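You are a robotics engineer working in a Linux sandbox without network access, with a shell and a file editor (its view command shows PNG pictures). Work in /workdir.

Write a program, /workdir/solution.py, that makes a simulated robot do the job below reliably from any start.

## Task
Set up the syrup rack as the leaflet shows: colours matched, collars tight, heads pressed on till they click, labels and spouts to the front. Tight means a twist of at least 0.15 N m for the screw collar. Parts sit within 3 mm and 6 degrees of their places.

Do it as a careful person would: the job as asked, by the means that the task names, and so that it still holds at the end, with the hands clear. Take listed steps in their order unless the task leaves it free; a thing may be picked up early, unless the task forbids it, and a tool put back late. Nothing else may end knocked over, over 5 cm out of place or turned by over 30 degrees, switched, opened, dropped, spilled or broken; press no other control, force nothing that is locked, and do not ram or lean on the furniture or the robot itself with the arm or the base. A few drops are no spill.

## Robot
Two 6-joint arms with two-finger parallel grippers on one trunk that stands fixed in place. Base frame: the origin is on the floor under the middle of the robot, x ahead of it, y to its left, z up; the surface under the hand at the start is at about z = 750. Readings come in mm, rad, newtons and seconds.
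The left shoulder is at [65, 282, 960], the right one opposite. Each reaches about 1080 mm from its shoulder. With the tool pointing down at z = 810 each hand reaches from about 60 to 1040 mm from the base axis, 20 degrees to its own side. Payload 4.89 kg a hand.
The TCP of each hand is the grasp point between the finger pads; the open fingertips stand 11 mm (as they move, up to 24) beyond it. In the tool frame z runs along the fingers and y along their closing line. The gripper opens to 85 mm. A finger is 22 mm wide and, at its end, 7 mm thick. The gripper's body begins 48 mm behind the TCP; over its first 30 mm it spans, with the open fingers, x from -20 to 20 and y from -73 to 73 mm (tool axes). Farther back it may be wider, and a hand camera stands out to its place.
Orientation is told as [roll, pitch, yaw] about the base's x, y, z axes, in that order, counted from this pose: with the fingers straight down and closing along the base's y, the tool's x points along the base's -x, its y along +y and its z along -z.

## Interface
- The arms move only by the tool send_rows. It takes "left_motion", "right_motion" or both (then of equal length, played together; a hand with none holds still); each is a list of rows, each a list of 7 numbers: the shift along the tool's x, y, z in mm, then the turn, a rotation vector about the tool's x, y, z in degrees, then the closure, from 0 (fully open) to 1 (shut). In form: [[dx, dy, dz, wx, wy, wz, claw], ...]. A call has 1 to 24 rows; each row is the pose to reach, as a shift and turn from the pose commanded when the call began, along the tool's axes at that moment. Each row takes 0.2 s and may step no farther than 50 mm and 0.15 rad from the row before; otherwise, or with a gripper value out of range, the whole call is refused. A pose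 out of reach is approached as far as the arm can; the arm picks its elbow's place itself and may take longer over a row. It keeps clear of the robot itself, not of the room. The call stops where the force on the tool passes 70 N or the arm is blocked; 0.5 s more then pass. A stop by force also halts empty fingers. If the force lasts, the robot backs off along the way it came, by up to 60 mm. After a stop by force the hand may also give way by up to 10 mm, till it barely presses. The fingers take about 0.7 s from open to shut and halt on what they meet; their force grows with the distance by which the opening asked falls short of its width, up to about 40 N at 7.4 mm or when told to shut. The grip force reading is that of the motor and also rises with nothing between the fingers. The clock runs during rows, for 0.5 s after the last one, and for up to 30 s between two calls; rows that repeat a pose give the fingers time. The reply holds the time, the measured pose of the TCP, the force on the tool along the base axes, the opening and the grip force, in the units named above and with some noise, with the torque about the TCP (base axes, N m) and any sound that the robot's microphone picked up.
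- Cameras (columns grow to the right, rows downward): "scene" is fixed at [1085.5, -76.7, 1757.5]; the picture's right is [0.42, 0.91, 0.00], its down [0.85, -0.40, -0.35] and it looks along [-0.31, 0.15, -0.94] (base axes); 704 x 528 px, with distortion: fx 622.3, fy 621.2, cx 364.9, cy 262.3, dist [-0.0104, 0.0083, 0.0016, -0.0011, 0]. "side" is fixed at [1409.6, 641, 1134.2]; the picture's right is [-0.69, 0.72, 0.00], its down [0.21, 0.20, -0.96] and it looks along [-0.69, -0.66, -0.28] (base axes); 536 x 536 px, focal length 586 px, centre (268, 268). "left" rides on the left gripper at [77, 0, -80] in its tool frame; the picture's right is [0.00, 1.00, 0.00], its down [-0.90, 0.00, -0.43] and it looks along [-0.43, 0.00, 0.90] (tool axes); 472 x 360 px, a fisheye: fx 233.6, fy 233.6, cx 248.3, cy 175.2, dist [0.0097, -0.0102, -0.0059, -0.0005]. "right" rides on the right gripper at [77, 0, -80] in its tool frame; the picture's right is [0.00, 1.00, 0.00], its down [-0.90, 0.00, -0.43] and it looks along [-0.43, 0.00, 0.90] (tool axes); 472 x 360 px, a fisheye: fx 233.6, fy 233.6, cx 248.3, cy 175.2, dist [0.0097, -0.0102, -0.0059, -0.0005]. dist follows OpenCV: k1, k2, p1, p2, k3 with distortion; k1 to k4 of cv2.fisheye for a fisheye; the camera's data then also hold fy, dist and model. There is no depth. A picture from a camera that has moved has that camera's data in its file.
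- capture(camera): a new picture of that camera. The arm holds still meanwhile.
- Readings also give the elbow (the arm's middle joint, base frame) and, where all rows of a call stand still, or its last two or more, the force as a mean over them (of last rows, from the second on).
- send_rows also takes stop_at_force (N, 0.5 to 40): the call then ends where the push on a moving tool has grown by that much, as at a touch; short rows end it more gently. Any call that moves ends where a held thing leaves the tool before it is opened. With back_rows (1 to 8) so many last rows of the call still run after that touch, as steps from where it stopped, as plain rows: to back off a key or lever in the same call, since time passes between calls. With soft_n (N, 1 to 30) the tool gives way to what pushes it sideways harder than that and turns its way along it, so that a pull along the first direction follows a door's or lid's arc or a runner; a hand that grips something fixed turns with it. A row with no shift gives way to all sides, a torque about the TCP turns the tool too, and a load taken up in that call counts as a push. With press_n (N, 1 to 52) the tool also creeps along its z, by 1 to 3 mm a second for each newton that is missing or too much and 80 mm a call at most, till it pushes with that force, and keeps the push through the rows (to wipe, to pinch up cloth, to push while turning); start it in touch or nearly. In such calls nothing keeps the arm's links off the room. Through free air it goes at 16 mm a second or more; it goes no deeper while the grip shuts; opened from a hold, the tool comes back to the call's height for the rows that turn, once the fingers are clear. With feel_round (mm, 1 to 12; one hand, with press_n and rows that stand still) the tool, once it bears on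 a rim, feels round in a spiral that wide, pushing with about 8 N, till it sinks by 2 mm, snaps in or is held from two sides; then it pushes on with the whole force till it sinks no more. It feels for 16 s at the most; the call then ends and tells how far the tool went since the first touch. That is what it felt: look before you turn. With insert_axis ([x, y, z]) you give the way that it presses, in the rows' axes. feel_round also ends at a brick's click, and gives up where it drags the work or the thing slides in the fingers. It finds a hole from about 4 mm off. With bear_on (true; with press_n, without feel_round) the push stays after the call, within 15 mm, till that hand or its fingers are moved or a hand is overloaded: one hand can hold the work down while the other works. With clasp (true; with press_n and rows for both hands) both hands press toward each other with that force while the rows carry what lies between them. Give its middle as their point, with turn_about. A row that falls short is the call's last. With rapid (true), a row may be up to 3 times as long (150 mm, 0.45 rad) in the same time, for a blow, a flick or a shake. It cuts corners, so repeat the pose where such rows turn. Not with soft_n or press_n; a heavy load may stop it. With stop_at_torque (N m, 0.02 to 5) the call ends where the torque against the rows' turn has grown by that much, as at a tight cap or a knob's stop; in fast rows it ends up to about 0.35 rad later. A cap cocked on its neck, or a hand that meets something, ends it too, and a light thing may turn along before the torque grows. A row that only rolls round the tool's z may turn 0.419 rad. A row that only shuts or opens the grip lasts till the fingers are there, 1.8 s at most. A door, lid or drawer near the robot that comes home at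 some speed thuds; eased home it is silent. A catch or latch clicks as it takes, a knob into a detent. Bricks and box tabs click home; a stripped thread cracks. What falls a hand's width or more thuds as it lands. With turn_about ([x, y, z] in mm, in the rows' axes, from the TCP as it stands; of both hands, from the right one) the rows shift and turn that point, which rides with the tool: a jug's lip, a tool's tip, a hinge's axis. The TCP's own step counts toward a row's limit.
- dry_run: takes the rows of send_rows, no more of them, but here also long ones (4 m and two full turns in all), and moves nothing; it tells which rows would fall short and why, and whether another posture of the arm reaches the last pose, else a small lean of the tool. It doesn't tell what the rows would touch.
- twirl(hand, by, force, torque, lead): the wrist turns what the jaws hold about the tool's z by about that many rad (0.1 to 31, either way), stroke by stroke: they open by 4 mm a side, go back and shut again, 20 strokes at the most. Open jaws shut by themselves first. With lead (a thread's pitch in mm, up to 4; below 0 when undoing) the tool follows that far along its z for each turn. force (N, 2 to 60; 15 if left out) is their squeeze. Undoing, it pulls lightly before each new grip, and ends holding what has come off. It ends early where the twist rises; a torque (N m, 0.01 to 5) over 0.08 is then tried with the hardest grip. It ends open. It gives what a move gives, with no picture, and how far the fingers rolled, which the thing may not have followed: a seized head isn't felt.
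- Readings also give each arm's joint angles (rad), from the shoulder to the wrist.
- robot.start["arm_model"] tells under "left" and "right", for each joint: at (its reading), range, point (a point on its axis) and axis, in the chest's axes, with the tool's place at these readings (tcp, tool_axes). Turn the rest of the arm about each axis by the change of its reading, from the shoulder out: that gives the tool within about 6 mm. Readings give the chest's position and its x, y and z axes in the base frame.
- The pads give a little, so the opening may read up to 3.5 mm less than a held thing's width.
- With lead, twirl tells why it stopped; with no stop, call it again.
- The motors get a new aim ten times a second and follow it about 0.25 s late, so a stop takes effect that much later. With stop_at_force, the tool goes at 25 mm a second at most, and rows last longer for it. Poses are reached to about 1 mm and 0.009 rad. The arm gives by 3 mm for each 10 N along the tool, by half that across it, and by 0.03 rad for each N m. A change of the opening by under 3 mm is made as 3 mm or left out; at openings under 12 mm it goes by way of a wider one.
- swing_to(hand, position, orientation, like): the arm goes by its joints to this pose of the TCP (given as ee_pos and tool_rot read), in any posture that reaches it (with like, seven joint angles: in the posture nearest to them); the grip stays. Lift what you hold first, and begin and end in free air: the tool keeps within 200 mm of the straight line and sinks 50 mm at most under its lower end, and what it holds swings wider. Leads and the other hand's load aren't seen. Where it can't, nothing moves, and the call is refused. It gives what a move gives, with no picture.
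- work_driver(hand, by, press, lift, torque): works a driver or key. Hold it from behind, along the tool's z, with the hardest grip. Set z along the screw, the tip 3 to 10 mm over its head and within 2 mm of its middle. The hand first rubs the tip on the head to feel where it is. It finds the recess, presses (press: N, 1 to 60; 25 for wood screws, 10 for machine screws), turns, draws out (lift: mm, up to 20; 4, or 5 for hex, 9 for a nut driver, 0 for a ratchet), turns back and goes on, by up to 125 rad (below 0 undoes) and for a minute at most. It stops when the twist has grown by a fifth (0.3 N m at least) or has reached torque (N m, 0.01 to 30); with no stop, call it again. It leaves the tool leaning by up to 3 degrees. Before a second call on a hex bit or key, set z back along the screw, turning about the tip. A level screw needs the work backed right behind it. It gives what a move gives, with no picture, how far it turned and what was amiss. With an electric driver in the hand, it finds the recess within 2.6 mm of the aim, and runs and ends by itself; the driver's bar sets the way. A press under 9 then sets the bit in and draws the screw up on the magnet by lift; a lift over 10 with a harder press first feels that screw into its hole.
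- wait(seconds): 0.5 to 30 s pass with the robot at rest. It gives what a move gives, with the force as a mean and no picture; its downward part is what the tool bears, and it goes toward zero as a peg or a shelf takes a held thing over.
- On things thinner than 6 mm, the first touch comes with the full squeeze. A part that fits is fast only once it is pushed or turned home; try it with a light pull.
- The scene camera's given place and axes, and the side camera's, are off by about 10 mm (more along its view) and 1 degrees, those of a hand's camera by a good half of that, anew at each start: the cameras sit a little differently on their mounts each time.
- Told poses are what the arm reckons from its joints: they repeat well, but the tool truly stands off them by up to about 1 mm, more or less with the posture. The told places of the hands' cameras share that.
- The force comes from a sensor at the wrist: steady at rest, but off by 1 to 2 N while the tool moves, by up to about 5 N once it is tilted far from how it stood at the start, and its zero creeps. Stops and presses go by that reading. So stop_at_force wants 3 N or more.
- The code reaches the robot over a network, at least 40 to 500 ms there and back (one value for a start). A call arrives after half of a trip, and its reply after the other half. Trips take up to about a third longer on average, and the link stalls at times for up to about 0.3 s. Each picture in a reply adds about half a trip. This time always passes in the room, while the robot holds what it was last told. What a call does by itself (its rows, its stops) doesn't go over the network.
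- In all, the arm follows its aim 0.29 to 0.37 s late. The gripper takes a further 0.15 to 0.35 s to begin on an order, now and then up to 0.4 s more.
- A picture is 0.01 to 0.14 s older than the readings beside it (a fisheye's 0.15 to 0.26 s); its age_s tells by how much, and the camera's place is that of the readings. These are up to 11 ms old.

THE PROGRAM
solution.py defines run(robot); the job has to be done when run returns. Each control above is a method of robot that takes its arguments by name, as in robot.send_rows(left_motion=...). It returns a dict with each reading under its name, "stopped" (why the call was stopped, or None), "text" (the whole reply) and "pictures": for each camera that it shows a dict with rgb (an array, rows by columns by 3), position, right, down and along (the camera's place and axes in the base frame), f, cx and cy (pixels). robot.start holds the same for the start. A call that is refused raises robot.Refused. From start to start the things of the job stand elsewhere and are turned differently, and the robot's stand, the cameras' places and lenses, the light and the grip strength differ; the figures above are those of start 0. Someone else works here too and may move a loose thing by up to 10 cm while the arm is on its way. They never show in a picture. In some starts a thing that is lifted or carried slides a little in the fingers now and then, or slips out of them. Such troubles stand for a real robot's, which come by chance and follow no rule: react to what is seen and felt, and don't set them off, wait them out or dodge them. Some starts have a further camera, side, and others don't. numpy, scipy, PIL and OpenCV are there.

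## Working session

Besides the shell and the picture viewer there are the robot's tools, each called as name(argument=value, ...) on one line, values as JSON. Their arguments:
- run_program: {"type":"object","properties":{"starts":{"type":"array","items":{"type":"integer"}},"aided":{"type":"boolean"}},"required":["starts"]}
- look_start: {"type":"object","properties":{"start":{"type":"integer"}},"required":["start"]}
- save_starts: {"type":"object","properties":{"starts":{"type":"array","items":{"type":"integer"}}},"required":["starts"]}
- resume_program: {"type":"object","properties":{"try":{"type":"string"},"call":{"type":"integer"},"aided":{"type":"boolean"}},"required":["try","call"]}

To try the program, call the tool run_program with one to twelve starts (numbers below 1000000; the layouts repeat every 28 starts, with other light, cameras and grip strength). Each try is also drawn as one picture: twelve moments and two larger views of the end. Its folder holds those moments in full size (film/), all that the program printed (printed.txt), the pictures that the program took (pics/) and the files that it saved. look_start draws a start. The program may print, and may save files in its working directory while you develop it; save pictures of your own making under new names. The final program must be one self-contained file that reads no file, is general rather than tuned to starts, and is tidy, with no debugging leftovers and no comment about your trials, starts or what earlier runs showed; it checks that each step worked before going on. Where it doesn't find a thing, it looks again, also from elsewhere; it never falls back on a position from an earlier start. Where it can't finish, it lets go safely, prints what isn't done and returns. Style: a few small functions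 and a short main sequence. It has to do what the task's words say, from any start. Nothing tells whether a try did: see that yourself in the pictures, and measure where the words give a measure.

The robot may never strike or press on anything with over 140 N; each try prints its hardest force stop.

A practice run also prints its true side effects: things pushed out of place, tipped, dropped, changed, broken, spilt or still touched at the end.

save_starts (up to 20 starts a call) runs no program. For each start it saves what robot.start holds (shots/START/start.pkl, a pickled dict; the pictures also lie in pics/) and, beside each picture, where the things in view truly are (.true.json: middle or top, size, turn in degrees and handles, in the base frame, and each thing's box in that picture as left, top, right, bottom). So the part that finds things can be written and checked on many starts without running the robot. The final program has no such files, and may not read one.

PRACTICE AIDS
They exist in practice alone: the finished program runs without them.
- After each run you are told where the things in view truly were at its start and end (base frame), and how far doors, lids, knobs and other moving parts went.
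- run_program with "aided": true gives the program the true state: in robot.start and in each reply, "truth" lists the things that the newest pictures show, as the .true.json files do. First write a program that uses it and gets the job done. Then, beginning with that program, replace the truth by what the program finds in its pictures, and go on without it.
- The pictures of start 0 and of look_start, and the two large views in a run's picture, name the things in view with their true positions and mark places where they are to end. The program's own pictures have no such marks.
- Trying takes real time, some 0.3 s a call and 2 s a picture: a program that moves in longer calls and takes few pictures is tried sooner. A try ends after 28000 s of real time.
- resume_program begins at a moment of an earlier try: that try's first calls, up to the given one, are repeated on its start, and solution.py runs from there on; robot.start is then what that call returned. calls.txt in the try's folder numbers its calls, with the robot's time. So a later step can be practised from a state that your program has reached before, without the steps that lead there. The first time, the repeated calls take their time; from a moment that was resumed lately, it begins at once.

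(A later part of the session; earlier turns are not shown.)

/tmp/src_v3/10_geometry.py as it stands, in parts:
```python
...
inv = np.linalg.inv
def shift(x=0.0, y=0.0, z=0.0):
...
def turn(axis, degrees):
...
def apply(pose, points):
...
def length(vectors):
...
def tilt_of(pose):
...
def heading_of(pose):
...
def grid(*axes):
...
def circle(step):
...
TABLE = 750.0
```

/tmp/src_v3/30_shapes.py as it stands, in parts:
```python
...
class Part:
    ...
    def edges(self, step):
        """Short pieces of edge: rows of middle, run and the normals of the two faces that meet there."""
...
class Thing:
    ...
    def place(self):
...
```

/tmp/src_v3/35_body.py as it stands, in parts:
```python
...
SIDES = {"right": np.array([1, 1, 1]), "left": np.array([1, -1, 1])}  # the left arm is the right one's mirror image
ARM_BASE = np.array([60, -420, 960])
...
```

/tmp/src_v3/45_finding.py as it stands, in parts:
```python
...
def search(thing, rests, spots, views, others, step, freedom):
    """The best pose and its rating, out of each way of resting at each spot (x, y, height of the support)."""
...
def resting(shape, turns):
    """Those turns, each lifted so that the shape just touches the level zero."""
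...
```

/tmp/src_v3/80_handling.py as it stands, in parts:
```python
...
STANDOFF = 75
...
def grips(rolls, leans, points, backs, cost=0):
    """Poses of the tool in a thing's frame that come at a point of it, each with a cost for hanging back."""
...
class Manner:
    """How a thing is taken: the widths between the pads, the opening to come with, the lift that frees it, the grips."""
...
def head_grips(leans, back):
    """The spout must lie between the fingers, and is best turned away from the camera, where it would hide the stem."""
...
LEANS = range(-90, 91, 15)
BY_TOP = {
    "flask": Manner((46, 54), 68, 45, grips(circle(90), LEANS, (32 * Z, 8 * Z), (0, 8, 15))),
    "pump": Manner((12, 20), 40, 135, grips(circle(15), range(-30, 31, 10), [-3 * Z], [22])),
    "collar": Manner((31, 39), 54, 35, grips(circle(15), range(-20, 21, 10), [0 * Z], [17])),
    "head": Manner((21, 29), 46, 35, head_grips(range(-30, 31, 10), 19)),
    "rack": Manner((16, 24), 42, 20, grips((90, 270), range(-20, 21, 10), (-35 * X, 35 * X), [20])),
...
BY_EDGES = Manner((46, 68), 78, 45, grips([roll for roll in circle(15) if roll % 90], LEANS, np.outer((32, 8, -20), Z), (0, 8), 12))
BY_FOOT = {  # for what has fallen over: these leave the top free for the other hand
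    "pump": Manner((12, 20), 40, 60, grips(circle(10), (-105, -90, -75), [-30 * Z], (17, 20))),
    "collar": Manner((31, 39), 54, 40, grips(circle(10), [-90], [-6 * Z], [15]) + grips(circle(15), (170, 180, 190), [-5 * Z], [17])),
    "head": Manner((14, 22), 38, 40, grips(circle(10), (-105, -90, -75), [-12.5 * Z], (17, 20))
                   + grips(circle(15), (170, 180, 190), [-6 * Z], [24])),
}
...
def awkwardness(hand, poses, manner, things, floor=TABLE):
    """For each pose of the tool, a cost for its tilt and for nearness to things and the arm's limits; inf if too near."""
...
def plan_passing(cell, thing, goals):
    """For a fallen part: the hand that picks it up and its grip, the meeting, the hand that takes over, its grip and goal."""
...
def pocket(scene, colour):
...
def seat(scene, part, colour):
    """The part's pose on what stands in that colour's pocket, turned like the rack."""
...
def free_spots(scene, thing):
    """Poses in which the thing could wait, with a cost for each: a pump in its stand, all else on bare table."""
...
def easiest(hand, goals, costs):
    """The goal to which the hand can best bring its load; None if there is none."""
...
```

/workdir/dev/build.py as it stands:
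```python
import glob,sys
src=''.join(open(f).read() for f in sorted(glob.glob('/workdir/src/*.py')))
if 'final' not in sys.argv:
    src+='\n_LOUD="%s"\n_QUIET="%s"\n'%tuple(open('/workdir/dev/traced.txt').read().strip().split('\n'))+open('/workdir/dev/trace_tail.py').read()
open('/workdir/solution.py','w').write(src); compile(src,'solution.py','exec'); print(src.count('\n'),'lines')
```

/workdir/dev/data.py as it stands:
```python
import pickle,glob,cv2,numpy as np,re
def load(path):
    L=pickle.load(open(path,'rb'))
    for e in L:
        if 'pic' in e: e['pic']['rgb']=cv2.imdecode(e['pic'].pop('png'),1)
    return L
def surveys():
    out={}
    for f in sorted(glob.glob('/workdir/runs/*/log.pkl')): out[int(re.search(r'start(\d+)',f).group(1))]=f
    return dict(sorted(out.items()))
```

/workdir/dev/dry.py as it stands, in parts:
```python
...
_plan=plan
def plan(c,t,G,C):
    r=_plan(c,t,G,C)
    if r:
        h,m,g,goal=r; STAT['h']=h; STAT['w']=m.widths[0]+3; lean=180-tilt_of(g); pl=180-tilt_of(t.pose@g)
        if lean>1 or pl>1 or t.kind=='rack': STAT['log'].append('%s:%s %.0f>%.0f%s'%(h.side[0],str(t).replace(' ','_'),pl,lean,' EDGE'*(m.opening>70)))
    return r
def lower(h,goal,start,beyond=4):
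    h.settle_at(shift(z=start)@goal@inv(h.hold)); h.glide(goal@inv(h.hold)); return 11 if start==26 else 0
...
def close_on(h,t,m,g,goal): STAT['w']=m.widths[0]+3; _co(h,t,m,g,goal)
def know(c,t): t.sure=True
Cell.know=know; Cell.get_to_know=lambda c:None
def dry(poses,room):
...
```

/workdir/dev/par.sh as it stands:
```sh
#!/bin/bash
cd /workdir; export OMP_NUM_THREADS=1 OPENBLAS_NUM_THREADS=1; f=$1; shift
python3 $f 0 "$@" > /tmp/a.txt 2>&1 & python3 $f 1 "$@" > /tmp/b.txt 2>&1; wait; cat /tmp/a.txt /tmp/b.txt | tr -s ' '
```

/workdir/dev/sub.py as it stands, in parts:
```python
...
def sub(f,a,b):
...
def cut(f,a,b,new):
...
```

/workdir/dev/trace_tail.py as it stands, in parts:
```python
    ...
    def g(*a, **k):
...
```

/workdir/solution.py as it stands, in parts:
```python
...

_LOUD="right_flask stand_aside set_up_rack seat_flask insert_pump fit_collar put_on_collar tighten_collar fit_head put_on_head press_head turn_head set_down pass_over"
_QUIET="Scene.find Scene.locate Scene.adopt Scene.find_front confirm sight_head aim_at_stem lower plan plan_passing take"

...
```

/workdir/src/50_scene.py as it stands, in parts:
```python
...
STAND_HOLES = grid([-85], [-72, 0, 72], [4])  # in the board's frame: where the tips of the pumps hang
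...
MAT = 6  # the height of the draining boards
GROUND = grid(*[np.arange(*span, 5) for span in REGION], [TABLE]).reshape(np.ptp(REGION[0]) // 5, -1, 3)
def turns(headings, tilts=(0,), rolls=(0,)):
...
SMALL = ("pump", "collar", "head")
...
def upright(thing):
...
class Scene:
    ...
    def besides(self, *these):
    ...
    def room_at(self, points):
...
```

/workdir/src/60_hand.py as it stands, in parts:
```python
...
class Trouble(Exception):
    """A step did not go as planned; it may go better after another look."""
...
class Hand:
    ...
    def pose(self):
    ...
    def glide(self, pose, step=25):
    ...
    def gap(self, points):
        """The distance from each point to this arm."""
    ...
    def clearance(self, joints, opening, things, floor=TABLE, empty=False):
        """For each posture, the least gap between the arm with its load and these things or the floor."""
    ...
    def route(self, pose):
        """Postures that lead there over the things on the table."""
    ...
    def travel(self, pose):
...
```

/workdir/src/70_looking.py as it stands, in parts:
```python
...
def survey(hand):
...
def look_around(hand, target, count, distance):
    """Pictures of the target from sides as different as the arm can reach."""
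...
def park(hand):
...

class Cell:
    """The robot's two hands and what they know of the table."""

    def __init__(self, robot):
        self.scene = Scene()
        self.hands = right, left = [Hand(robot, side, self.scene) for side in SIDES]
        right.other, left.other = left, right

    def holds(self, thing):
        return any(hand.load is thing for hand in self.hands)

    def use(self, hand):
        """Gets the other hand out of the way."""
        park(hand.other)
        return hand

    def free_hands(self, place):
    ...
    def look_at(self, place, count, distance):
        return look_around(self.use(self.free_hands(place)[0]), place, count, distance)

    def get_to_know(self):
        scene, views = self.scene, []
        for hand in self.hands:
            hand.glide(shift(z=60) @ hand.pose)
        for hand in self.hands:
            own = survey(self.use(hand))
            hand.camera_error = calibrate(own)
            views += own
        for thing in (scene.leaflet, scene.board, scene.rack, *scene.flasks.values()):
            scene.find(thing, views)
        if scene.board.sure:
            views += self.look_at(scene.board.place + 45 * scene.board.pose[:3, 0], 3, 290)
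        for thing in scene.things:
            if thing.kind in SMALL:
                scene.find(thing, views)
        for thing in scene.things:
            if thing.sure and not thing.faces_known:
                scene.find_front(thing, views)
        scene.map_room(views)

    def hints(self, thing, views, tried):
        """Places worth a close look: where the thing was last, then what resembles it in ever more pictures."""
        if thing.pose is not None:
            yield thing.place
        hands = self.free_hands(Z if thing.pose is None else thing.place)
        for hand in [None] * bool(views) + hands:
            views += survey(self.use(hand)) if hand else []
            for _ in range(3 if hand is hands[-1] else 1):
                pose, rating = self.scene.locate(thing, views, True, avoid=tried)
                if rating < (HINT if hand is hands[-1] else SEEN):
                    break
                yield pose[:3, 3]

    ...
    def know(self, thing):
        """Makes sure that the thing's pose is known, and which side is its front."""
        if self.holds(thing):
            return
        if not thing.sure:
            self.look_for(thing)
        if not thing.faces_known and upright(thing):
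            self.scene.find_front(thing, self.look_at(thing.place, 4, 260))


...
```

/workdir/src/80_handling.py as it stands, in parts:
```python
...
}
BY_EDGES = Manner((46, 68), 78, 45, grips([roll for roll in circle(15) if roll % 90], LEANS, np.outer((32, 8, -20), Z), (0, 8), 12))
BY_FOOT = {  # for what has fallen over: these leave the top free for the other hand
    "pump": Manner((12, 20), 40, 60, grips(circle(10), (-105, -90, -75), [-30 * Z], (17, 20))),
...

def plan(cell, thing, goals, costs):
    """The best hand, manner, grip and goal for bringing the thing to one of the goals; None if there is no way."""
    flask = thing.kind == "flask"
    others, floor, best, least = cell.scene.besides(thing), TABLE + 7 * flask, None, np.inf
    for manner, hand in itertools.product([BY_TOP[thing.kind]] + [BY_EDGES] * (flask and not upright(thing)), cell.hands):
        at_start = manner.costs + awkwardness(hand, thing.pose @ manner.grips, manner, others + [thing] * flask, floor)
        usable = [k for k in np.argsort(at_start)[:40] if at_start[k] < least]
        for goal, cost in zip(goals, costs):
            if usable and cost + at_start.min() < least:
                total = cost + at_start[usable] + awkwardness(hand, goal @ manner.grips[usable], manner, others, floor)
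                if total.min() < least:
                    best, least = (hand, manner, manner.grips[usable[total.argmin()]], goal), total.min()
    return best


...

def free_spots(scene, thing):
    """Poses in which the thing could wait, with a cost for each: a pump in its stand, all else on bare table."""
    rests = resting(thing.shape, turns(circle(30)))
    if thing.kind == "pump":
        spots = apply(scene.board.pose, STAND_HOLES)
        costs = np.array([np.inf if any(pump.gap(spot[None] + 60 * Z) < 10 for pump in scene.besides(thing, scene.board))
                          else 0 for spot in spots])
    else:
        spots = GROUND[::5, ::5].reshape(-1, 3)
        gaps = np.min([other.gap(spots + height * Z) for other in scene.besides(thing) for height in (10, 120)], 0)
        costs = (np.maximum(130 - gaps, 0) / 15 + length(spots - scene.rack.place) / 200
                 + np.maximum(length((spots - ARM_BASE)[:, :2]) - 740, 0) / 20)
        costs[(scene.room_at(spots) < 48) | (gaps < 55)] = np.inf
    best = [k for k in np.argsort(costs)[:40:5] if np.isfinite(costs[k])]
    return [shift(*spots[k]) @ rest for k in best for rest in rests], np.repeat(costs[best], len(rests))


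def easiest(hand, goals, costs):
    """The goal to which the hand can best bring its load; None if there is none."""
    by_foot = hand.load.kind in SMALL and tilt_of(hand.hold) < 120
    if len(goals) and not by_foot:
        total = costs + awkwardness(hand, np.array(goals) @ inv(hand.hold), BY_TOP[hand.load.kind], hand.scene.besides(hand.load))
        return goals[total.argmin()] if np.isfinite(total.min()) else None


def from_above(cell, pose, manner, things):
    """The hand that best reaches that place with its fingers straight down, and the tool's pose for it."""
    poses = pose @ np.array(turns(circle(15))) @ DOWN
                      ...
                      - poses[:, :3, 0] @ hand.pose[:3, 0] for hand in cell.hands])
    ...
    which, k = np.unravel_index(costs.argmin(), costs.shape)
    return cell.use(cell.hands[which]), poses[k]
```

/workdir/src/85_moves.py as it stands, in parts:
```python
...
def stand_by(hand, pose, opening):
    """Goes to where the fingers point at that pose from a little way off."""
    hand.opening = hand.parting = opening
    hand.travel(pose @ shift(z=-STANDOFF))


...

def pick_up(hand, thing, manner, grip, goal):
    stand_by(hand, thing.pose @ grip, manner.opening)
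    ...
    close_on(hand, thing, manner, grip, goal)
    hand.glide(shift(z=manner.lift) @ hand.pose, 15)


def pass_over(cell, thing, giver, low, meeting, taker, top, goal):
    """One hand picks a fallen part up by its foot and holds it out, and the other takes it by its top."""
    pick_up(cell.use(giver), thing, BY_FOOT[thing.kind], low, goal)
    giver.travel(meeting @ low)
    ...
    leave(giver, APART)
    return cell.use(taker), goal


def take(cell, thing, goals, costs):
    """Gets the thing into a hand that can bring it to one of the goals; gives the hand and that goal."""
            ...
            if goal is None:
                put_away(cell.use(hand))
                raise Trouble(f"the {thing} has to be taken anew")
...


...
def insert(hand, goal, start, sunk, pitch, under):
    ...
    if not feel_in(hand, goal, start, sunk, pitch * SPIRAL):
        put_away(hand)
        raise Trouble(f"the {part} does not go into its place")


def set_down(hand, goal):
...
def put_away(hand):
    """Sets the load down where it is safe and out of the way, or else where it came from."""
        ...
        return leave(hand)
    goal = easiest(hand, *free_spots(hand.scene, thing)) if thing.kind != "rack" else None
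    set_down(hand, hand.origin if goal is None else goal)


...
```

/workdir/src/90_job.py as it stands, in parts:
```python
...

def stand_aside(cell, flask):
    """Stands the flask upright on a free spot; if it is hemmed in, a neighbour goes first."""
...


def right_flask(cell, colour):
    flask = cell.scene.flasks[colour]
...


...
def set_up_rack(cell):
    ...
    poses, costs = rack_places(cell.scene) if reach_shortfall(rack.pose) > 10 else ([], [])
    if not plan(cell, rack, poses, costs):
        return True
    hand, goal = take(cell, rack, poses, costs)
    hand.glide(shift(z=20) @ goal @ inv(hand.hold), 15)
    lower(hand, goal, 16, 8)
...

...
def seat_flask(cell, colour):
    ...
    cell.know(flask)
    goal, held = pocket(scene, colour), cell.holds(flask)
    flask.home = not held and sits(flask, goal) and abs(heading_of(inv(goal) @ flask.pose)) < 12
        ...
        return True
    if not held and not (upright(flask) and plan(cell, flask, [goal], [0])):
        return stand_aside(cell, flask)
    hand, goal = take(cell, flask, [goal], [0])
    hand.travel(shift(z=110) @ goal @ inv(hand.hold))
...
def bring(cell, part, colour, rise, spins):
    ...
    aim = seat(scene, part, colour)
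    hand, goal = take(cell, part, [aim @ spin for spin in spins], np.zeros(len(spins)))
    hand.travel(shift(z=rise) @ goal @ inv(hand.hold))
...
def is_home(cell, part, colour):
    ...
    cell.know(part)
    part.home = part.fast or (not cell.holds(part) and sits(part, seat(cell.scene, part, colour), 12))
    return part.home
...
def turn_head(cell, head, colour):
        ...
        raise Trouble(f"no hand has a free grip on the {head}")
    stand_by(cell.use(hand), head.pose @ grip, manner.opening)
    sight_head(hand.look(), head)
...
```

```bash
cd /workdir && cat > /tmp/e.py <<'E'
exec(open('/workdir/dev/sub.py').read())
cut('85','def take(cell, thing, goals, costs):','def lower(','''def fetch(cell, thing, goals, costs):
    """Picks the thing up so that it can be brought to one of the goals; gives the hand and that goal, or None."""
    if thing.kind in SMALL and tilt_of(thing.pose) > 40:
        chosen = plan_passing(cell, thing, goals)
        return chosen and pass_over(cell, thing, *chosen)
    chosen = plan(cell, thing, goals, costs)
    return chosen and pick_up(thing, *chosen)


def stand_aside(cell, thing):
    """Stands the thing upright on a free spot; if it is hemmed in, a neighbour goes first."""
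    loose = [other for other in cell.scene.things if other.kind in ("flask", "collar", "head") and other.sure and not other.home]
    for each in sorted(loose, key=lambda other: length(other.place - thing.place)):
        taken = length(each.place - thing.place) < 200 and fetch(cell, each, *free_spots(cell.scene, each))
        if taken:
            return set_down(*taken)
    thing.sure = False
    raise Trouble(f"no hand has a free grip on the {thing}")


def take(cell, thing, goals):
    """Gets the thing into a hand that can bring it to one of the goals; gives the hand and that goal."""
    holder, costs = cell.holder(thing), np.zeros(len(goals))
    if holder:
        holder.goal = easiest(cell.use(holder), goals, costs)
        if holder.goal is not None:
            return holder, holder.goal
        put_away(holder)
    else:
        taken = fetch(cell, thing, goals, costs)
        if taken:
            return taken
        stand_aside(cell, thing)
    raise Trouble(f"the {thing} has to be taken anew")


''')
E
grep -n "holds\|\.use(" src/*.py | wc -l; cat dev/sub.py
```

```text
17
import os; os.chdir('/workdir')
def sub(f,a,b):
    import glob
    f=glob.glob('src/%s*'%f)[0] if '/' not in f else f
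    s=open(f).read(); assert s.count(a)==1,(f,a,s.count(a)); open(f,'w').write(s.replace(a,b))
def cut(f,a,b,new):
    import glob
    f=glob.glob('src/%s*'%f)[0] if '/' not in f else f
    s=open(f).read(); i=s.index(a); j=s.index(b,i) if b else len(s); open(f,'w').write(s[:i]+new+s[j:])
```

```bash
cd /workdir && cat > /tmp/e.py <<'E'
exec(open('/workdir/dev/sub.py').read())
cut('85','def take(cell, thing, goals, costs):','def lower(','''def fetch(cell, thing, goals, costs):
    """Picks the thing up so that it can be brought to one of the goals; gives the hand and that goal, or None."""
    if thing.kind in SMALL and tilt_of(thing.pose) > 40:
        chosen = plan_passing(cell, thing, goals)
        return chosen and pass_over(thing, *chosen)
    chosen = plan(cell, thing, goals, costs)
    return chosen and pick_up(thing, *chosen)


def stand_aside(cell, thing):
    """Stands the thing upright on a free spot; if it is hemmed in, a neighbour goes first."""
    loose = [other for other in cell.scene.things if other.kind in ("flask", "collar", "head") and other.sure and not other.home]
    for each in sorted(loose, key=lambda other: length(other.place - thing.place)):
        taken = length(each.place - thing.place) < 200 and fetch(cell, each, *free_spots(cell.scene, each))
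        if taken:
            return set_down(*taken)
    thing.sure = False
    raise Trouble(f"no hand has a free grip on the {thing}")


def take(cell, thing, goals):
    """Gets the thing into a hand that can bring it to one of the goals; gives the hand and that goal."""
    holder, costs = cell.holder(thing), np.zeros(len(goals))
    if holder:
        goal = easiest(holder, goals, costs)
        if goal is not None:
            holder.goal = goal
            return alone(holder), goal
        put_away(holder)
    else:
        taken = fetch(cell, thing, goals, costs)
        if taken:
            return taken
        stand_aside(cell, thing)
    raise Trouble(f"the {thing} has to be taken anew")


''')
sub('85','''    hand.opening = hand.parting = opening
    hand.travel(pose @ shift(z=-STANDOFF))''','''    hand.opening = hand.parting = opening
    alone(hand).travel(pose @ shift(z=-STANDOFF))''')
sub('85','def pick_up(hand, thing, manner, grip, goal):','def pick_up(thing, hand, manner, grip, goal):')
sub('85','''    hand.glide(shift(z=manner.lift) @ hand.pose, 15)
''','''    hand.glide(shift(z=manner.lift) @ hand.pose, 15)
    return hand, goal
''')
sub('85','def pass_over(cell, thing,','def pass_over(thing,')
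sub('85','pick_up(cell.use(giver), thing, BY_FOOT','pick_up(thing, giver, BY_FOOT')
sub('85','return cell.use(taker), goal','return alone(taker), goal')
sub('85','''    goal = easiest(hand, *free_spots(hand.scene, thing)) if thing.kind != "rack" else None
    set_down(hand, hand.origin''','''    goal = easiest(hand, *free_spots(hand.scene, thing)) if thing.kind != "rack" else None
    set_down(alone(hand), hand.origin''')
sub('85','put_away(cell.use(hand))','put_away(hand)')
sub('70','''    def holds(self, thing):
        return any(hand.load is thing for hand in self.hands)

    def use(self, hand):
        """Gets the other hand out of the way."""
        park(hand.other)
        return hand
''','''    def holder(self, thing):
        return next((hand for hand in self.hands if hand.load is thing), None)
''')
sub('70','''class Cell:''','''def alone(hand):
    """Gets the other hand out of this one's way."""
    park(hand.other)
    return hand


class Cell:''')
sub('70','look_around(self.use(self.free_hands','look_around(alone(self.free_hands')
sub('70','own = survey(self.use(hand))','own = survey(alone(hand))')
sub('70','survey(self.use(hand)) if','survey(alone(hand)) if')
sub('70','if self.holds(thing):','if self.holder(thing):')
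sub('80','return cell.use(cell.hands[which]), poses[k]','return cell.hands[which], poses[k]')
cut('90','def stand_aside(cell, flask):','def right_flask','')
sub('90','''    if not plan(cell, rack, poses, costs):
        return True
    hand, goal = take(cell, rack, poses, costs)
''','''    taken = fetch(cell, rack, poses, costs)
    if not taken:
        return True
    hand, goal = taken
''')
sub('90','pocket(scene, colour), cell.holds(flask)','pocket(scene, colour), cell.holder(flask)')
sub('90','''    if not held and not (upright(flask) and plan(cell, flask, [goal], [0])):
        return stand_aside(cell, flask)
    hand, goal = take(cell, flask, [goal], [0])''','''    if not held and not upright(flask):
        return stand_aside(cell, flask)
    hand, goal = take(cell, flask, [goal])''')
sub('90','take(cell, part, [aim @ spin for spin in spins], np.zeros(len(spins)))','take(cell, part, [aim @ spin for spin in spins])')
sub('90','not cell.holds(part)','not cell.holder(part)')
sub('90','stand_by(cell.use(hand), head.pose','stand_by(hand, head.pose')
E
python3 /tmp/e.py; grep -n "holds(\|\.use(" src/*.py; sed -i 's/ set_down pass_over/ set_down pass_over put_away/; s/plan_passing take/plan_passing take fetch/' dev/traced.txt; python3 dev/build.py; cat dev/env.py | head -40; ls cache | head -5; ls shots | wc -l
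```

```text
1755 lines
import sys,time,glob,os,pickle,types; sys.path.insert(0,'/workdir/dev')
for _f in sorted(glob.glob('/workdir/src/*.py')): exec(compile(open(_f).read(),_f,'exec'))
from data import *; from mont import *
np.set_printoptions(precision=2,suppress=True,linewidth=200)
def views_of(s):
    L=load(surveys()[s]); f=f'/workdir/cache/cal{s}.pkl'; T={}
    for e in L:
        for t in e['truth']: T.setdefault((t['name'],tuple(t['centre'])),t)
    L=L[1:]
    if not os.path.exists(f):
        pickle.dump({c:calibrate([View(e['pic'],robot_balls(e['read']),np.zeros(6)) for e in L if e['tag']=='survey' and e['cam']==c]) for c in SIDES},open(f,'wb'))
    E=pickle.load(open(f,'rb')); V=[]
    for e in L:
        v=View(e['pic'],robot_balls(e['read']),E[e['cam']]); v.tag=e['tag']; v.read=e['read']; v.camera=e['cam']; V.append(v)
    return V,list(T.values())
FL={'vanilla':'cream','caramel':'orange','mint':'green'}
def true_things(T):
    out=[]
    for t in T:
        n=t['name']; P=shift(*t['centre'])@turn(Z,t.get('yaw',0)); w=n.split()
        if n=='syrup rack': th=Thing('rack','dark',P)
        elif w[-1]=='flask': th=Thing('flask',FL[w[0]],P)
        elif w[-1]=='pump': th=Thing('pump',w[0],P@shift(z=48))
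        elif w[-1]=='head': th=Thing('head',w[0],P@shift(y=14))
        elif w[-1]=='collar': th=Thing('collar','dark',P)
        elif n.startswith('wide'): th=Thing('board','pale',shift(*t['centre'][:2],756)@turn(Z,t['yaw']-90))
        elif n=='leaflet': th=Thing('leaflet','pale',shift(*t['centre'][:2],750)@turn(Z,t['yaw']-90)@shift(96.5-74,0,132.6))
        else: continue
        th.t=t; out.append(th)
    return out
def overlay(v,things,scale=3,about=None,size=60,col=(0,0,255)):
    im=cv2.resize(v.rgb[...,::-1],None,fx=scale,fy=scale,interpolation=cv2.INTER_CUBIC)
    for th in things:
        _,_,p,m,l=th.shape.outline(th.pose[None],v.eye); ok=~np.any([o.hides(p,v.eye) for o in things],0)
        for u in (v.project(p[ok])+.5)*scale-.5: cv2.circle(im,tuple(np.round(u*16).astype(int)),14,col,-1,cv2.LINE_AA,4)
    if about is not None:
        c=((v.project(np.array([about],float))[0]+.5)*scale).astype(int); r=size*scale
        im=cv2.copyMakeBorder(im,2*r,2*r,2*r,2*r,cv2.BORDER_CONSTANT); c=np.clip(c,-r,np.array(im.shape[1::-1])-3*r)+2*r
        im=im[c[1]-r:c[1]+r,c[0]-r:c[0]+r]
    return im
cal0.pkl
cal1.pkl
cal10.pkl
cal11.pkl
cal12.pkl
28
```

```bash
cd /workdir && cat > dev/mc.py <<'E'
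# planner on random layouts: mc.py PART FROM TO MODE
__name__='x'; exec(open('/workdir/dev/dry.py').read())
import builtins
def clear(sc,th,pose,margin):
    pts=apply(pose,th.shape.edges[::3,0]); pts=pts[pts[:,2]>TABLE+8]
    return all(o.gap(pts).min()>margin for o in sc.besides(th) if not (o.kind=='board' and th.kind in SMALL and o.gap(pts[pts[:,2]>TABLE+12]).min()>margin))
def layout(seed,mode):
    R=np.random.default_rng(seed); s=sorted(surveys())[seed%len(surveys())]
    poses,room=pickle.load(open(f'cache/found{s}.pkl','rb')); sc=Scene()
    for t,p in zip(sc.things,poses): t.pose=p
    tags=[]
    def move(t,r,rest=None,margin=6):
        for _ in range(200):
            a,d=R.uniform(0,6.3),r*np.sqrt(R.uniform())
            base=t.pose if rest is None else shift(*t.place[:2],TABLE+MAT)@rest
            p=shift(*base[:3,3]+[d*np.cos(a),d*np.sin(a),0])@turn(Z,R.uniform(0,360))@shift(*-base[:3,3])@base
            if clear(sc,t,p,margin) and p[0,3]<960: t.pose=p; return
    move(sc.rack,30,margin=15)
    for t in sc.flasks.values():
        if upright(t): move(t,60,margin=12)
    for t in [*sc.collars.values(),*sc.heads.values()]: move(t,90 if R.uniform()<0.2 else 25)
    if mode:
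        t=list(getattr(sc,mode+'s').values())[R.integers(3)]
        ways={'pump':turns([0],[85]),'collar':turns([0],(90,180)),'head':turns([0],[180])+turns([0],[84],(13,167))+turns([0],[31],[90])}[mode]
        k=R.integers(len(ways)); move(t,120 if mode=='pump' else 50,resting(t.shape,ways)[k],2); tags.append('%s tilt %.0f at %s'%(t,tilt_of(t.pose),t.place.round()))
    return s,[t.pose for t in sc.things],room,tags
_pp=plan_passing
def plan_passing(c,t,G):
    t0=time.time(); r=_pp(c,t,G); STAT['log'].append('pass %s %.0fs'%(r and r[0].side,time.time()-t0)); return r
if len(sys.argv)>3:
  mode=sys.argv[4] if len(sys.argv)>4 else ''
  for seed in range(int(sys.argv[2]),int(sys.argv[3]))[int(sys.argv[1])::2]:
    s,poses,room,tags=layout(seed,mode); t0=time.time()
    print=lambda *a:STAT['log'].append('PRINT '+' '.join(map(str,a)))
    try: dry(poses,room)
    except Exception: STAT['log'].append('PRINT CRASH '+traceback.format_exc()[-300:])
    del print
    odd=[x for x in dict.fromkeys(STAT['log']) if x.startswith(('PRINT','limit','gap','pass'))]
    print(seed,s,'%.0fs'%(time.time()-t0),*tags,*odd,sep=' | ',flush=True)
E
(time dev/par.sh dev/mc.py 0 80) > /tmp/mc0.txt 2>&1; grep -cE '^[0-9]' /tmp/mc0.txt; grep -E 'PRINT|limit|gap|Error|real' /tmp/mc0.txt | cut -c1-250
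```

```text
80
0 | 0 | 8s | PRINT no hand has a free grip on the green head | PRINT Not done: the green set, from its head on.
6 | 6 | 8s | PRINT the orange head has to be taken anew | PRINT no hand has a free grip on the orange head | PRINT Not done: the orange set, from its head on.
12 | 12 | 8s | PRINT no hand has a free grip on the green head | PRINT Not done: the green set, from its head on.
16 | 16 | 6s | PRINT no hand has a free grip on the green head | PRINT Not done: the green set, from its head on.
26 | 1 | 8s | PRINT no hand has a free grip on the green head | PRINT Not done: the green set, from its head on.
30 | 5 | 6s | PRINT the cream head has to be taken anew | PRINT no hand has a free grip on the cream head | PRINT Not done: the cream set, from its head on.
44 | 21 | 8s | PRINT no hand has a free grip on the green head | PRINT Not done: the green set, from its head on.
48 | 26 | 9s | PRINT no hand has a free grip on the green head | PRINT Not done: the green set, from its head on.
50 | 0 | 9s | PRINT no hand has a free grip on the cream head | PRINT Not done: the cream set, from its head on.
60 | 10 | 8s | PRINT no hand has a free grip on the orange head | PRINT Not done: the orange set, from its head on.
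5 | 5 | 5s | PRINT no hand has a free grip on the green head | PRINT Not done: the green set, from its head on.
9 | 9 | 5s | PRINT the cream head has to be taken anew
11 | 11 | 11s | PRINT the cream head has to be taken anew | PRINT no hand has a free grip on the cream head | PRINT Not done: the cream set, from its head on.
19 | 21 | 10s | PRINT the cream head has to be taken anew
21 | 23 | 11s | PRINT no hand has a free grip on the cream head | PRINT Not done: the cream set, from its head on.
25 | 0 | 8s | PRINT the cream flask has to be taken anew | PRINT no hand has a free grip on the green head | PRINT Not done: the green set, from its head on.
29 | 4 | 8s | PRINT the orange head has to be taken anew
37 | 12 | 7s | PRINT no hand has a free grip on the green head | PRINT Not done: the green set, from its head on.
45 | 22 | 10s | PRINT no hand has a free grip on the orange head | PRINT no hand has a free grip on the green head | PRINT Not done: the orange set, from its head on. | PRINT Not done: the green set, from its head on.
49 | 27 | 7s | PRINT the green head has to be taken anew
53 | 3 | 8s | limit -0.17 5
55 | 5 | 9s | PRINT no hand has a free grip on the green head | PRINT Not done: the green set, from its head on.
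67 | 19 | 6s | PRINT no hand has a free grip on the green head | PRINT Not done: the green set, from its head on.
75 | 0 | 7s | PRINT no hand has a free grip on the orange head | PRINT Not done: the orange set, from its head on.
real	4m45.886s
```

```bash
cd /workdir && cat > /tmp/a.py <<'E'
import sys; sys.argv=['x']
exec(open('/workdir/dev/mc.py').read())
import re
for line in open('/tmp/mc0.txt'):
    m=re.search(r'no hand has a free grip on the (\w+) head',line)
    if not m: continue
    seed=int(line.split()[0]); s,poses,room,_=layout(seed,''); sc=Scene()
    for t,p in zip(sc.things,poses): t.pose=p
    h=sc.heads[m[1]]; rel=inv(sc.board.pose)@h.pose
    print(seed,m[1],'board',sc.board.place[:2].round(),'rel',rel[:2,3].round(),'h %.0f'%heading_of(rel),'anew' in line)
E
python3 /tmp/a.py
```

```text
0 green board [829. 260.] rel [ -8. -19.] h -23 False
6 orange board [731. 161.] rel [-64. -47.] h -154 True
12 green board [730. 311.] rel [-36.  23.] h 15 False
16 green board [729. 260.] rel [-15.  15.] h -19 False
26 green board [729. 260.] rel [-11. -21.] h -14 False
30 cream board [731. 212.] rel [ 7. 78.] h 84 True
44 green board [779. 160.] rel [-8. 23.] h -171 False
48 green board [779. 262.] rel [-24.  13.] h -59 False
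50 cream board [829. 260.] rel [-23.  79.] h 40 False
60 orange board [831. 359.] rel [ 41. -46.] h 156 False
5 green board [731. 212.] rel [-15.  12.] h 15 False
11 cream board [730. 259.] rel [-56.  72.] h 160 True
21 cream board [830. 210.] rel [-18.  73.] h -132 False
25 green board [829. 260.] rel [-30. -60.] h -88 True
37 green board [730. 311.] rel [-73.  53.] h 6 False
45 orange board [830. 358.] rel [ 16. -55.] h 154 False
55 green board [731. 212.] rel [-37.  24.] h -5 False
67 green board [730. 261.] rel [-76. -28.] h 127 False
75 orange board [829. 260.] rel [40. -2.] h 11 False
```

```bash
cd /workdir && cat > /tmp/e.py <<'E'
exec(open('/workdir/dev/sub.py').read())
cut('80','BY_EDGES = ','BY_FOOT =','''STEEP = (-60, -45, 45, 60)
ANYHOW = {  # less exact grips, good enough to stand a thing aside
    "flask": [Manner((46, 68), 78, 45, grips([roll for roll in circle(15) if roll % 90], LEANS, np.outer((32, 8, -20), Z), (0, 8), 12))],
    "collar": [Manner((31, 39), 54, 30, grips(circle(15), (-30, 30, *STEEP), [4 * Z], [18]))],
    "head": [Manner((21, 29), 46, 30, head_grips(STEEP, 17)),
             Manner((47, 57), 72, 30, grips((0, 180), range(-60, 61, 15), [6 * Z - 14 * Y], [17], 3))],
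}
''')
sub('80','def plan(cell, thing, goals, costs):','def plan(cell, thing, goals, costs, more=()):')
sub('80','[BY_TOP[thing.kind]] + [BY_EDGES] * (flask and not upright(thing))','[BY_TOP[thing.kind], *more]')
sub('85','def fetch(cell, thing, goals, costs):','def fetch(cell, thing, goals, costs, more=()):')
sub('85','chosen = plan(cell, thing, goals, costs)','chosen = plan(cell, thing, goals, costs, more)')
sub('85','other.kind in ("flask", "collar", "head") and','other.kind in ANYHOW and')
sub('85','fetch(cell, each, *free_spots(cell.scene, each))','fetch(cell, each, *free_spots(cell.scene, each), ANYHOW[each.kind])')
sub('dev/dry.py','def plan(c,t,G,C):\n    r=_plan(c,t,G,C)','def plan(c,t,G,C,*a):\n    r=_plan(c,t,G,C,*a)')
sub('dev/dry.py','def know(c,t): t.sure=True','def know(c,t):\n    for o in c.scene.things: o.sure=True')
sub('dev/mc.py',"for seed in range(int(sys.argv[2]),int(sys.argv[3]))[","for seed in (range(int(sys.argv[2]),int(sys.argv[3])) if sys.argv[2]!='=' else eval(sys.argv[3]))[")
E
python3 /tmp/e.py; (time dev/par.sh dev/mc.py = 0,6,12,16,26,30,44,48,50,60,5,11,21,25,37,45,55,67,75) 2>&1 | cut -c1-250
```

```text
0 | 0 | 9s | PRINT no hand has a free grip on the green head | PRINT Not done: the green set, from its head on.
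12 | 12 | 8s | PRINT the green head has to be taken anew
26 | 1 | 9s | PRINT no hand has a free grip on the green head | PRINT Not done: the green set, from its head on.
44 | 21 | 9s | PRINT no hand has a free grip on the green head | PRINT Not done: the green set, from its head on.
50 | 0 | 12s | PRINT no hand has a free grip on the cream head | PRINT Not done: the cream set, from its head on.
5 | 5 | 6s | PRINT no hand has a free grip on the green head | PRINT Not done: the green set, from its head on.
21 | 23 | 13s | PRINT no hand has a free grip on the cream head | PRINT Not done: the cream set, from its head on.
37 | 12 | 7s | PRINT the green head has to be taken anew
55 | 5 | 10s | PRINT no hand has a free grip on the green head | PRINT Not done: the green set, from its head on.
75 | 0 | 9s | PRINT no hand has a free grip on the orange head | PRINT Not done: the orange set, from its head on.
6 | 6 | 9s | PRINT the orange head has to be taken anew | PRINT no hand has a free grip on the orange head | PRINT Not done: the orange set, from its head on.
16 | 16 | 7s | PRINT no hand has a free grip on the green head | PRINT Not done: the green set, from its head on.
30 | 5 | 9s | PRINT the cream head has to be taken anew | PRINT no hand has a free grip on the cream head | PRINT Not done: the cream set, from its head on.
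48 | 26 | 9s | PRINT no hand has a free grip on the green head | PRINT Not done: the green set, from its head on.
60 | 10 | 10s | PRINT no hand has a free grip on the orange head | PRINT Not done: the orange set, from its head on.
11 | 11 | 11s | PRINT the cream head has to be taken anew
25 | 0 | 9s | PRINT the cream flask has to be taken anew | PRINT no hand has a free grip on the green head | PRINT Not done: the green set, from its head on.
45 | 22 | 8s | PRINT the orange head has to be taken anew
67 | 19 | 6s | gap -12 | PRINT the green head has to be taken anew

real	1m30.782s
user	2m45.949s
sys	0m1.548s
```

```bash
cd /workdir && cat > /tmp/a.py <<'E'
import sys; sys.argv=['x']
exec(open('/workdir/dev/mc.py').read())
_sa=stand_aside
class Stop(Exception): pass
def stand_aside(cell,th):
    if th.kind!='head': return _sa(cell,th)
    sc=cell.scene; rel=inv(sc.board.pose)@th.pose; goals,costs=free_spots(sc,th)
    builtins.print(seed,th,th.place.round(),'rel',rel[:2,3].round(),'h %.0f'%heading_of(rel),'rack',sc.rack.place[:2].round(),'spots',[tuple(g[:2,3].round()) for g in goals[::12]][:4],
      'near',[(str(o),round(float(o.gap(th.place[None])[0]))) for o in sc.besides(th) if o.gap(th.place[None])[0]<50])
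    for hand in cell.hands:
        out=[]
        for m in [BY_TOP['head'],*ANYHOW['head']]:
            a=awkwardness(hand,th.pose@m.grips,m,sc.besides(th)); b=awkwardness(hand,seat(sc,th,th.colour)@m.grips,m,sc.besides(th))
            c=np.min([awkwardness(hand,g@m.grips,m,sc.besides(th)) for g in goals],0) if len(goals) else np.inf+a
            out.append((int(np.isfinite(a).sum()),int(np.isfinite(b).sum()),int(np.isfinite(c).sum())))
        builtins.print('   ',hand.side,out)
    raise Stop
for seed in (0,26,44,50,5,21,55,75,6,16,30,48,60):
    s,poses,room,tags=layout(seed,'')
    print=lambda *a:0
    try: dry(poses,room)
    except Stop: pass
E
python3 /tmp/a.py 2>&1 | sed 's/np.float64//g' | cut -c1-260
```

```text
0 green head [822. 242. 768.] rel [ -8. -19.] h -23 rack [772. -36.] spots [((745.0), (-365.0)), ((720.0), (-390.0)), ((720.0), (-415.0)), ((720.0), (-440.0))] near [('board', 12)]
    right [(0, 66, 70), (0, 14, 30), (0, 12, 16)]
    left [(12, 32, 0), (4, 4, 0), (2, 14, 0)]
26 green head [718. 239. 769.] rel [-11. -21.] h -14 rack [696.  -6.] spots [((745.0), (-365.0)), ((670.0), (-390.0)), ((795.0), (-390.0)), ((670.0), (-415.0))] near [('board', 12)]
    right [(0, 47, 70), (0, 11, 30), (0, 16, 16)]
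    left [(9, 48, 0), (7, 14, 0), (1, 8, 0)]
44 green head [771. 184. 768.] rel [-8. 23.] h -171 rack [730. -92.] spots [((770.0), (-440.0)), ((795.0), (-465.0)), ((670.0), (-490.0)), ((695.0), (-515.0))] near [('board', 12)]
    right [(0, 70, 70), (0, 18, 30), (0, 12, 16)]
    left [(7, 32, 0), (3, 4, 0), (4, 14, 0)]
50 cream head [807. 339. 768.] rel [-23.  79.] h 40 rack [772. -35.] spots [((745.0), (-365.0)), ((720.0), (-390.0)), ((720.0), (-415.0)), ((720.0), (-440.0))] near [('board', 12)]
    right [(0, 64, 70), (0, 14, 30), (0, 12, 16)]
    left [(6, 36, 0), (1, 4, 0), (3, 7, 0)]
5 green head [716. 224. 768.] rel [-15.  12.] h 15 rack [ 720. -106.] spots [((720.0), (-415.0)), ((745.0), (-440.0)), ((645.0), (-440.0)), ((745.0), (-465.0))] near [('board', 12)]
    right [(0, 60, 70), (0, 22, 30), (0, 8, 16)]
    left [(6, 36, 0), (3, 14, 0), (4, 6, 0)]
21 cream head [811. 283. 768.] rel [-18.  73.] h -132 rack [759. -31.] spots [((770.0), (-415.0)), ((770.0), (-440.0)), ((770.0), (-465.0)), ((770.0), (-490.0))] near [('board', 12)]
    right [(0, 24, 70), (0, 12, 30), (0, 6, 16)]
    left [(8, 32, 0), (0, 14, 0), (3, 9, 0)]
55 green head [694. 235. 768.] rel [-37.  24.] h -5 rack [677. -57.] spots [((670.0), (-415.0)), ((795.0), (-415.0)), ((620.0), (-440.0)), ((670.0), (-465.0))] near [('board', 12)]
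    right [(0, 48, 70), (0, 12, 30), (0, 16, 16)]
    left [(0, 44, 0), (2, 16, 0), (1, 8, 0)]
75 orange head [870. 258. 768.] rel [40. -2.] h 11 rack [768. -29.] spots [((745.0), (-365.0)), ((720.0), (-390.0)), ((720.0), (-415.0)), ((720.0), (-440.0))] near [('board', 12), ('green head', 27)]
    right [(0, 54, 70), (0, 12, 30), (0, 10, 16)]
    left [(0, 32, 0), (0, 7, 0), (3, 12, 0)]
6 orange head [667. 114. 768.] rel [-64. -47.] h -154 rack [ 690. -125.] spots [((720.0), (-490.0)), ((670.0), (-515.0)), ((770.0), (-515.0)), ((720.0), (-540.0))] near [('board', 12)]
    right [(0, 70, 70), (0, 30, 30), (0, 10, 16)]
    left [(0, 32, 0), (0, 12, 0), (2, 10, 0)]
16 green head [714. 275. 768.] rel [-15.  15.] h -19 rack [715. -38.] spots [((695.0), (-390.0)), ((695.0), (-415.0)), ((795.0), (-415.0)), ((745.0), (-440.0))] near [('board', 12)]
    right [(0, 60, 70), (0, 12, 30), (0, 14, 16)]
    left [(8, 36, 0), (7, 9, 0), (4, 10, 1)]
30 cream head [738. 290. 768.] rel [ 7. 78.] h 84 rack [712. -62.] spots [((720.0), (-415.0)), ((795.0), (-415.0)), ((770.0), (-440.0)), ((720.0), (-465.0))] near [('board', 12), ('green head', 24)]
    right [(0, 47, 70), (0, 11, 30), (0, 11, 16)]
    left [(0, 44, 0), (0, 10, 0), (14, 14, 0)]
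48 green head [756. 275. 768.] rel [-24.  13.] h -59 rack [765.  13.] spots [((770.0), (-365.0)), ((795.0), (-390.0)), ((745.0), (-415.0)), ((645.0), (-415.0))] near [('board', 12)]
    right [(0, 40, 70), (0, 8, 30), (0, 12, 16)]
    left [(13, 32, 0), (5, 8, 0), (0, 8, 0)]
60 orange head [871. 313. 768.] rel [ 41. -46.] h 156 rack [744.  56.] spots [((745.0), (-290.0)), ((720.0), (-315.0)), ((745.0), (-340.0)), ((795.0), (-340.0))] near [('board', 12), ('green head', 30)]
    right [(0, 32, 70), (0, 2, 30), (0, 10, 16)]
    left [(0, 42, 0), (0, 2, 0), (6, 12, 1)]
```

```bash
cd /workdir && cat > /tmp/e.py <<'E'
exec(open('/workdir/dev/sub.py').read())
cut('80','def free_spots(','def easiest','''def free_spots(scene, thing):
    """Poses in which the thing could wait, with their costs: a pump in its stand, all else on bare table or the board."""
    rests, board, others = resting(thing.shape, turns(circle(30))), scene.board, scene.besides(thing, scene.board)
    if thing.kind == "pump":
        spots = apply(board.pose, STAND_HOLES)
        spots = spots[np.min([other.gap(spots + 60 * Z) for other in others], 0) > 10]
        return [shift(*spot) @ rest for spot in spots for rest in rests], np.zeros(len(spots) * len(rests))
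    spots = GROUND[::5, ::5].reshape(-1, 3)
    spots = spots[scene.room_at(spots) >= 48]
    if thing.kind in SMALL and board.pose is not None:
        spots = np.r_[spots, apply(board.pose, grid(range(20, 96, 25), range(-75, 76, 25), [0]))]
    gaps = np.min([other.gap(spots + 10 * Z) for other in others] + [other.gap(spots + 120 * Z) for other in scene.besides(thing)], 0)
    spots, gaps, chosen = spots[gaps > 55], gaps[gaps > 55], {}
    for mirror in SIDES.values():
        costs = (np.maximum(130 - gaps, 0) / 15 + length(spots - scene.rack.place) / 200
                 + np.maximum(length((spots - ARM_BASE * mirror)[:, :2]) - 740, 0) / 20)
        chosen.update({k: min(costs[k], chosen.get(k, np.inf)) for k in np.argsort(costs)[:30:5]})
    return [shift(*spots[k]) @ rest for k in chosen for rest in rests], np.repeat(list(chosen.values()), len(rests))


''')
E
python3 /tmp/e.py; (time dev/par.sh dev/mc.py 0 140) > /tmp/mc0.txt 2>&1; grep -cE '^[0-9]' /tmp/mc0.txt; grep -c anew /tmp/mc0.txt; grep -E 'no hand|Not done|limit|gap|Error|real|CRASH' /tmp/mc0.txt | cut -c1-250
```

```text
140
37
128 | 3 | 10s | gap -4 | PRINT the orange head has to be taken anew
53 | 3 | 8s | limit -0.17 5
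real	8m36.690s
```

```bash
cd /workdir && cat > /tmp/a.py <<'E'
import sys; sys.argv=['x']
exec(open('/workdir/dev/mc.py').read())
_t=Hand.travel
def tr2(h,p):
    n=len(STAT['log']); p0=h.pose; way=h.route(p); _t(h,p)
    if any(x.startswith(('gap','limit')) for x in STAT['log'][n:]):
        g={str(t):h.clearance(way,h.width,[t],0) for t in h.scene.besides(h.load)}
        k=min(g,key=lambda k:g[k].min())
        builtins.print(seed,STAT['log'][n:],h.side,h.load,p0[:3,3].round(),'z',p0[:3,2].round(2),'->',p[:3,3].round(),k,g[k].argmin(),len(way),g[k][:12].round(), (inv(h.scene.board.pose)@p0)[:3,3].round())
Hand.travel=tr2
for seed in (128,53,67):
    s,poses,room,tags=layout(seed,'')
    print=lambda *a:0
    dry(poses,room)
E
python3 /tmp/a.py 2>&1 | cut -c1-260; grep -n "range" start0/pics/*.json | head -3; python3 -c "
import pickle
s=pickle.load(open('shots/0/start.pkl','rb'))
print([j['range'] for j in s['arm_model']['right']['joints']] if 'joints' in s['arm_model']['right'] else s['arm_model']['right'].keys())"
```

```text
128 ['gap -4'] left orange head [740.  88. 813.] z [-0.6  -0.63 -0.5 ] -> [750. 380. 812.] board 4 161 [16. 10.  3. -2. -4. -3.  6. 21. 36. 49. 51. 68.] [-39. -73.  57.]
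dict_keys(['at', 'range', 'point', 'axis', 'slides', 'tcp', 'tool_axes'])
```

```bash
cd /workdir && for m in head collar pump; do dev/par.sh dev/mc.py 200 224 $m; done > /tmp/mc1.txt 2>&1; sed 's/PRINT //g' /tmp/mc1.txt | cut -c1-200
```

```text
Still running in the background as job /tmp/bash_jobs.1000/4819ee50a770 (pid 7427).
```

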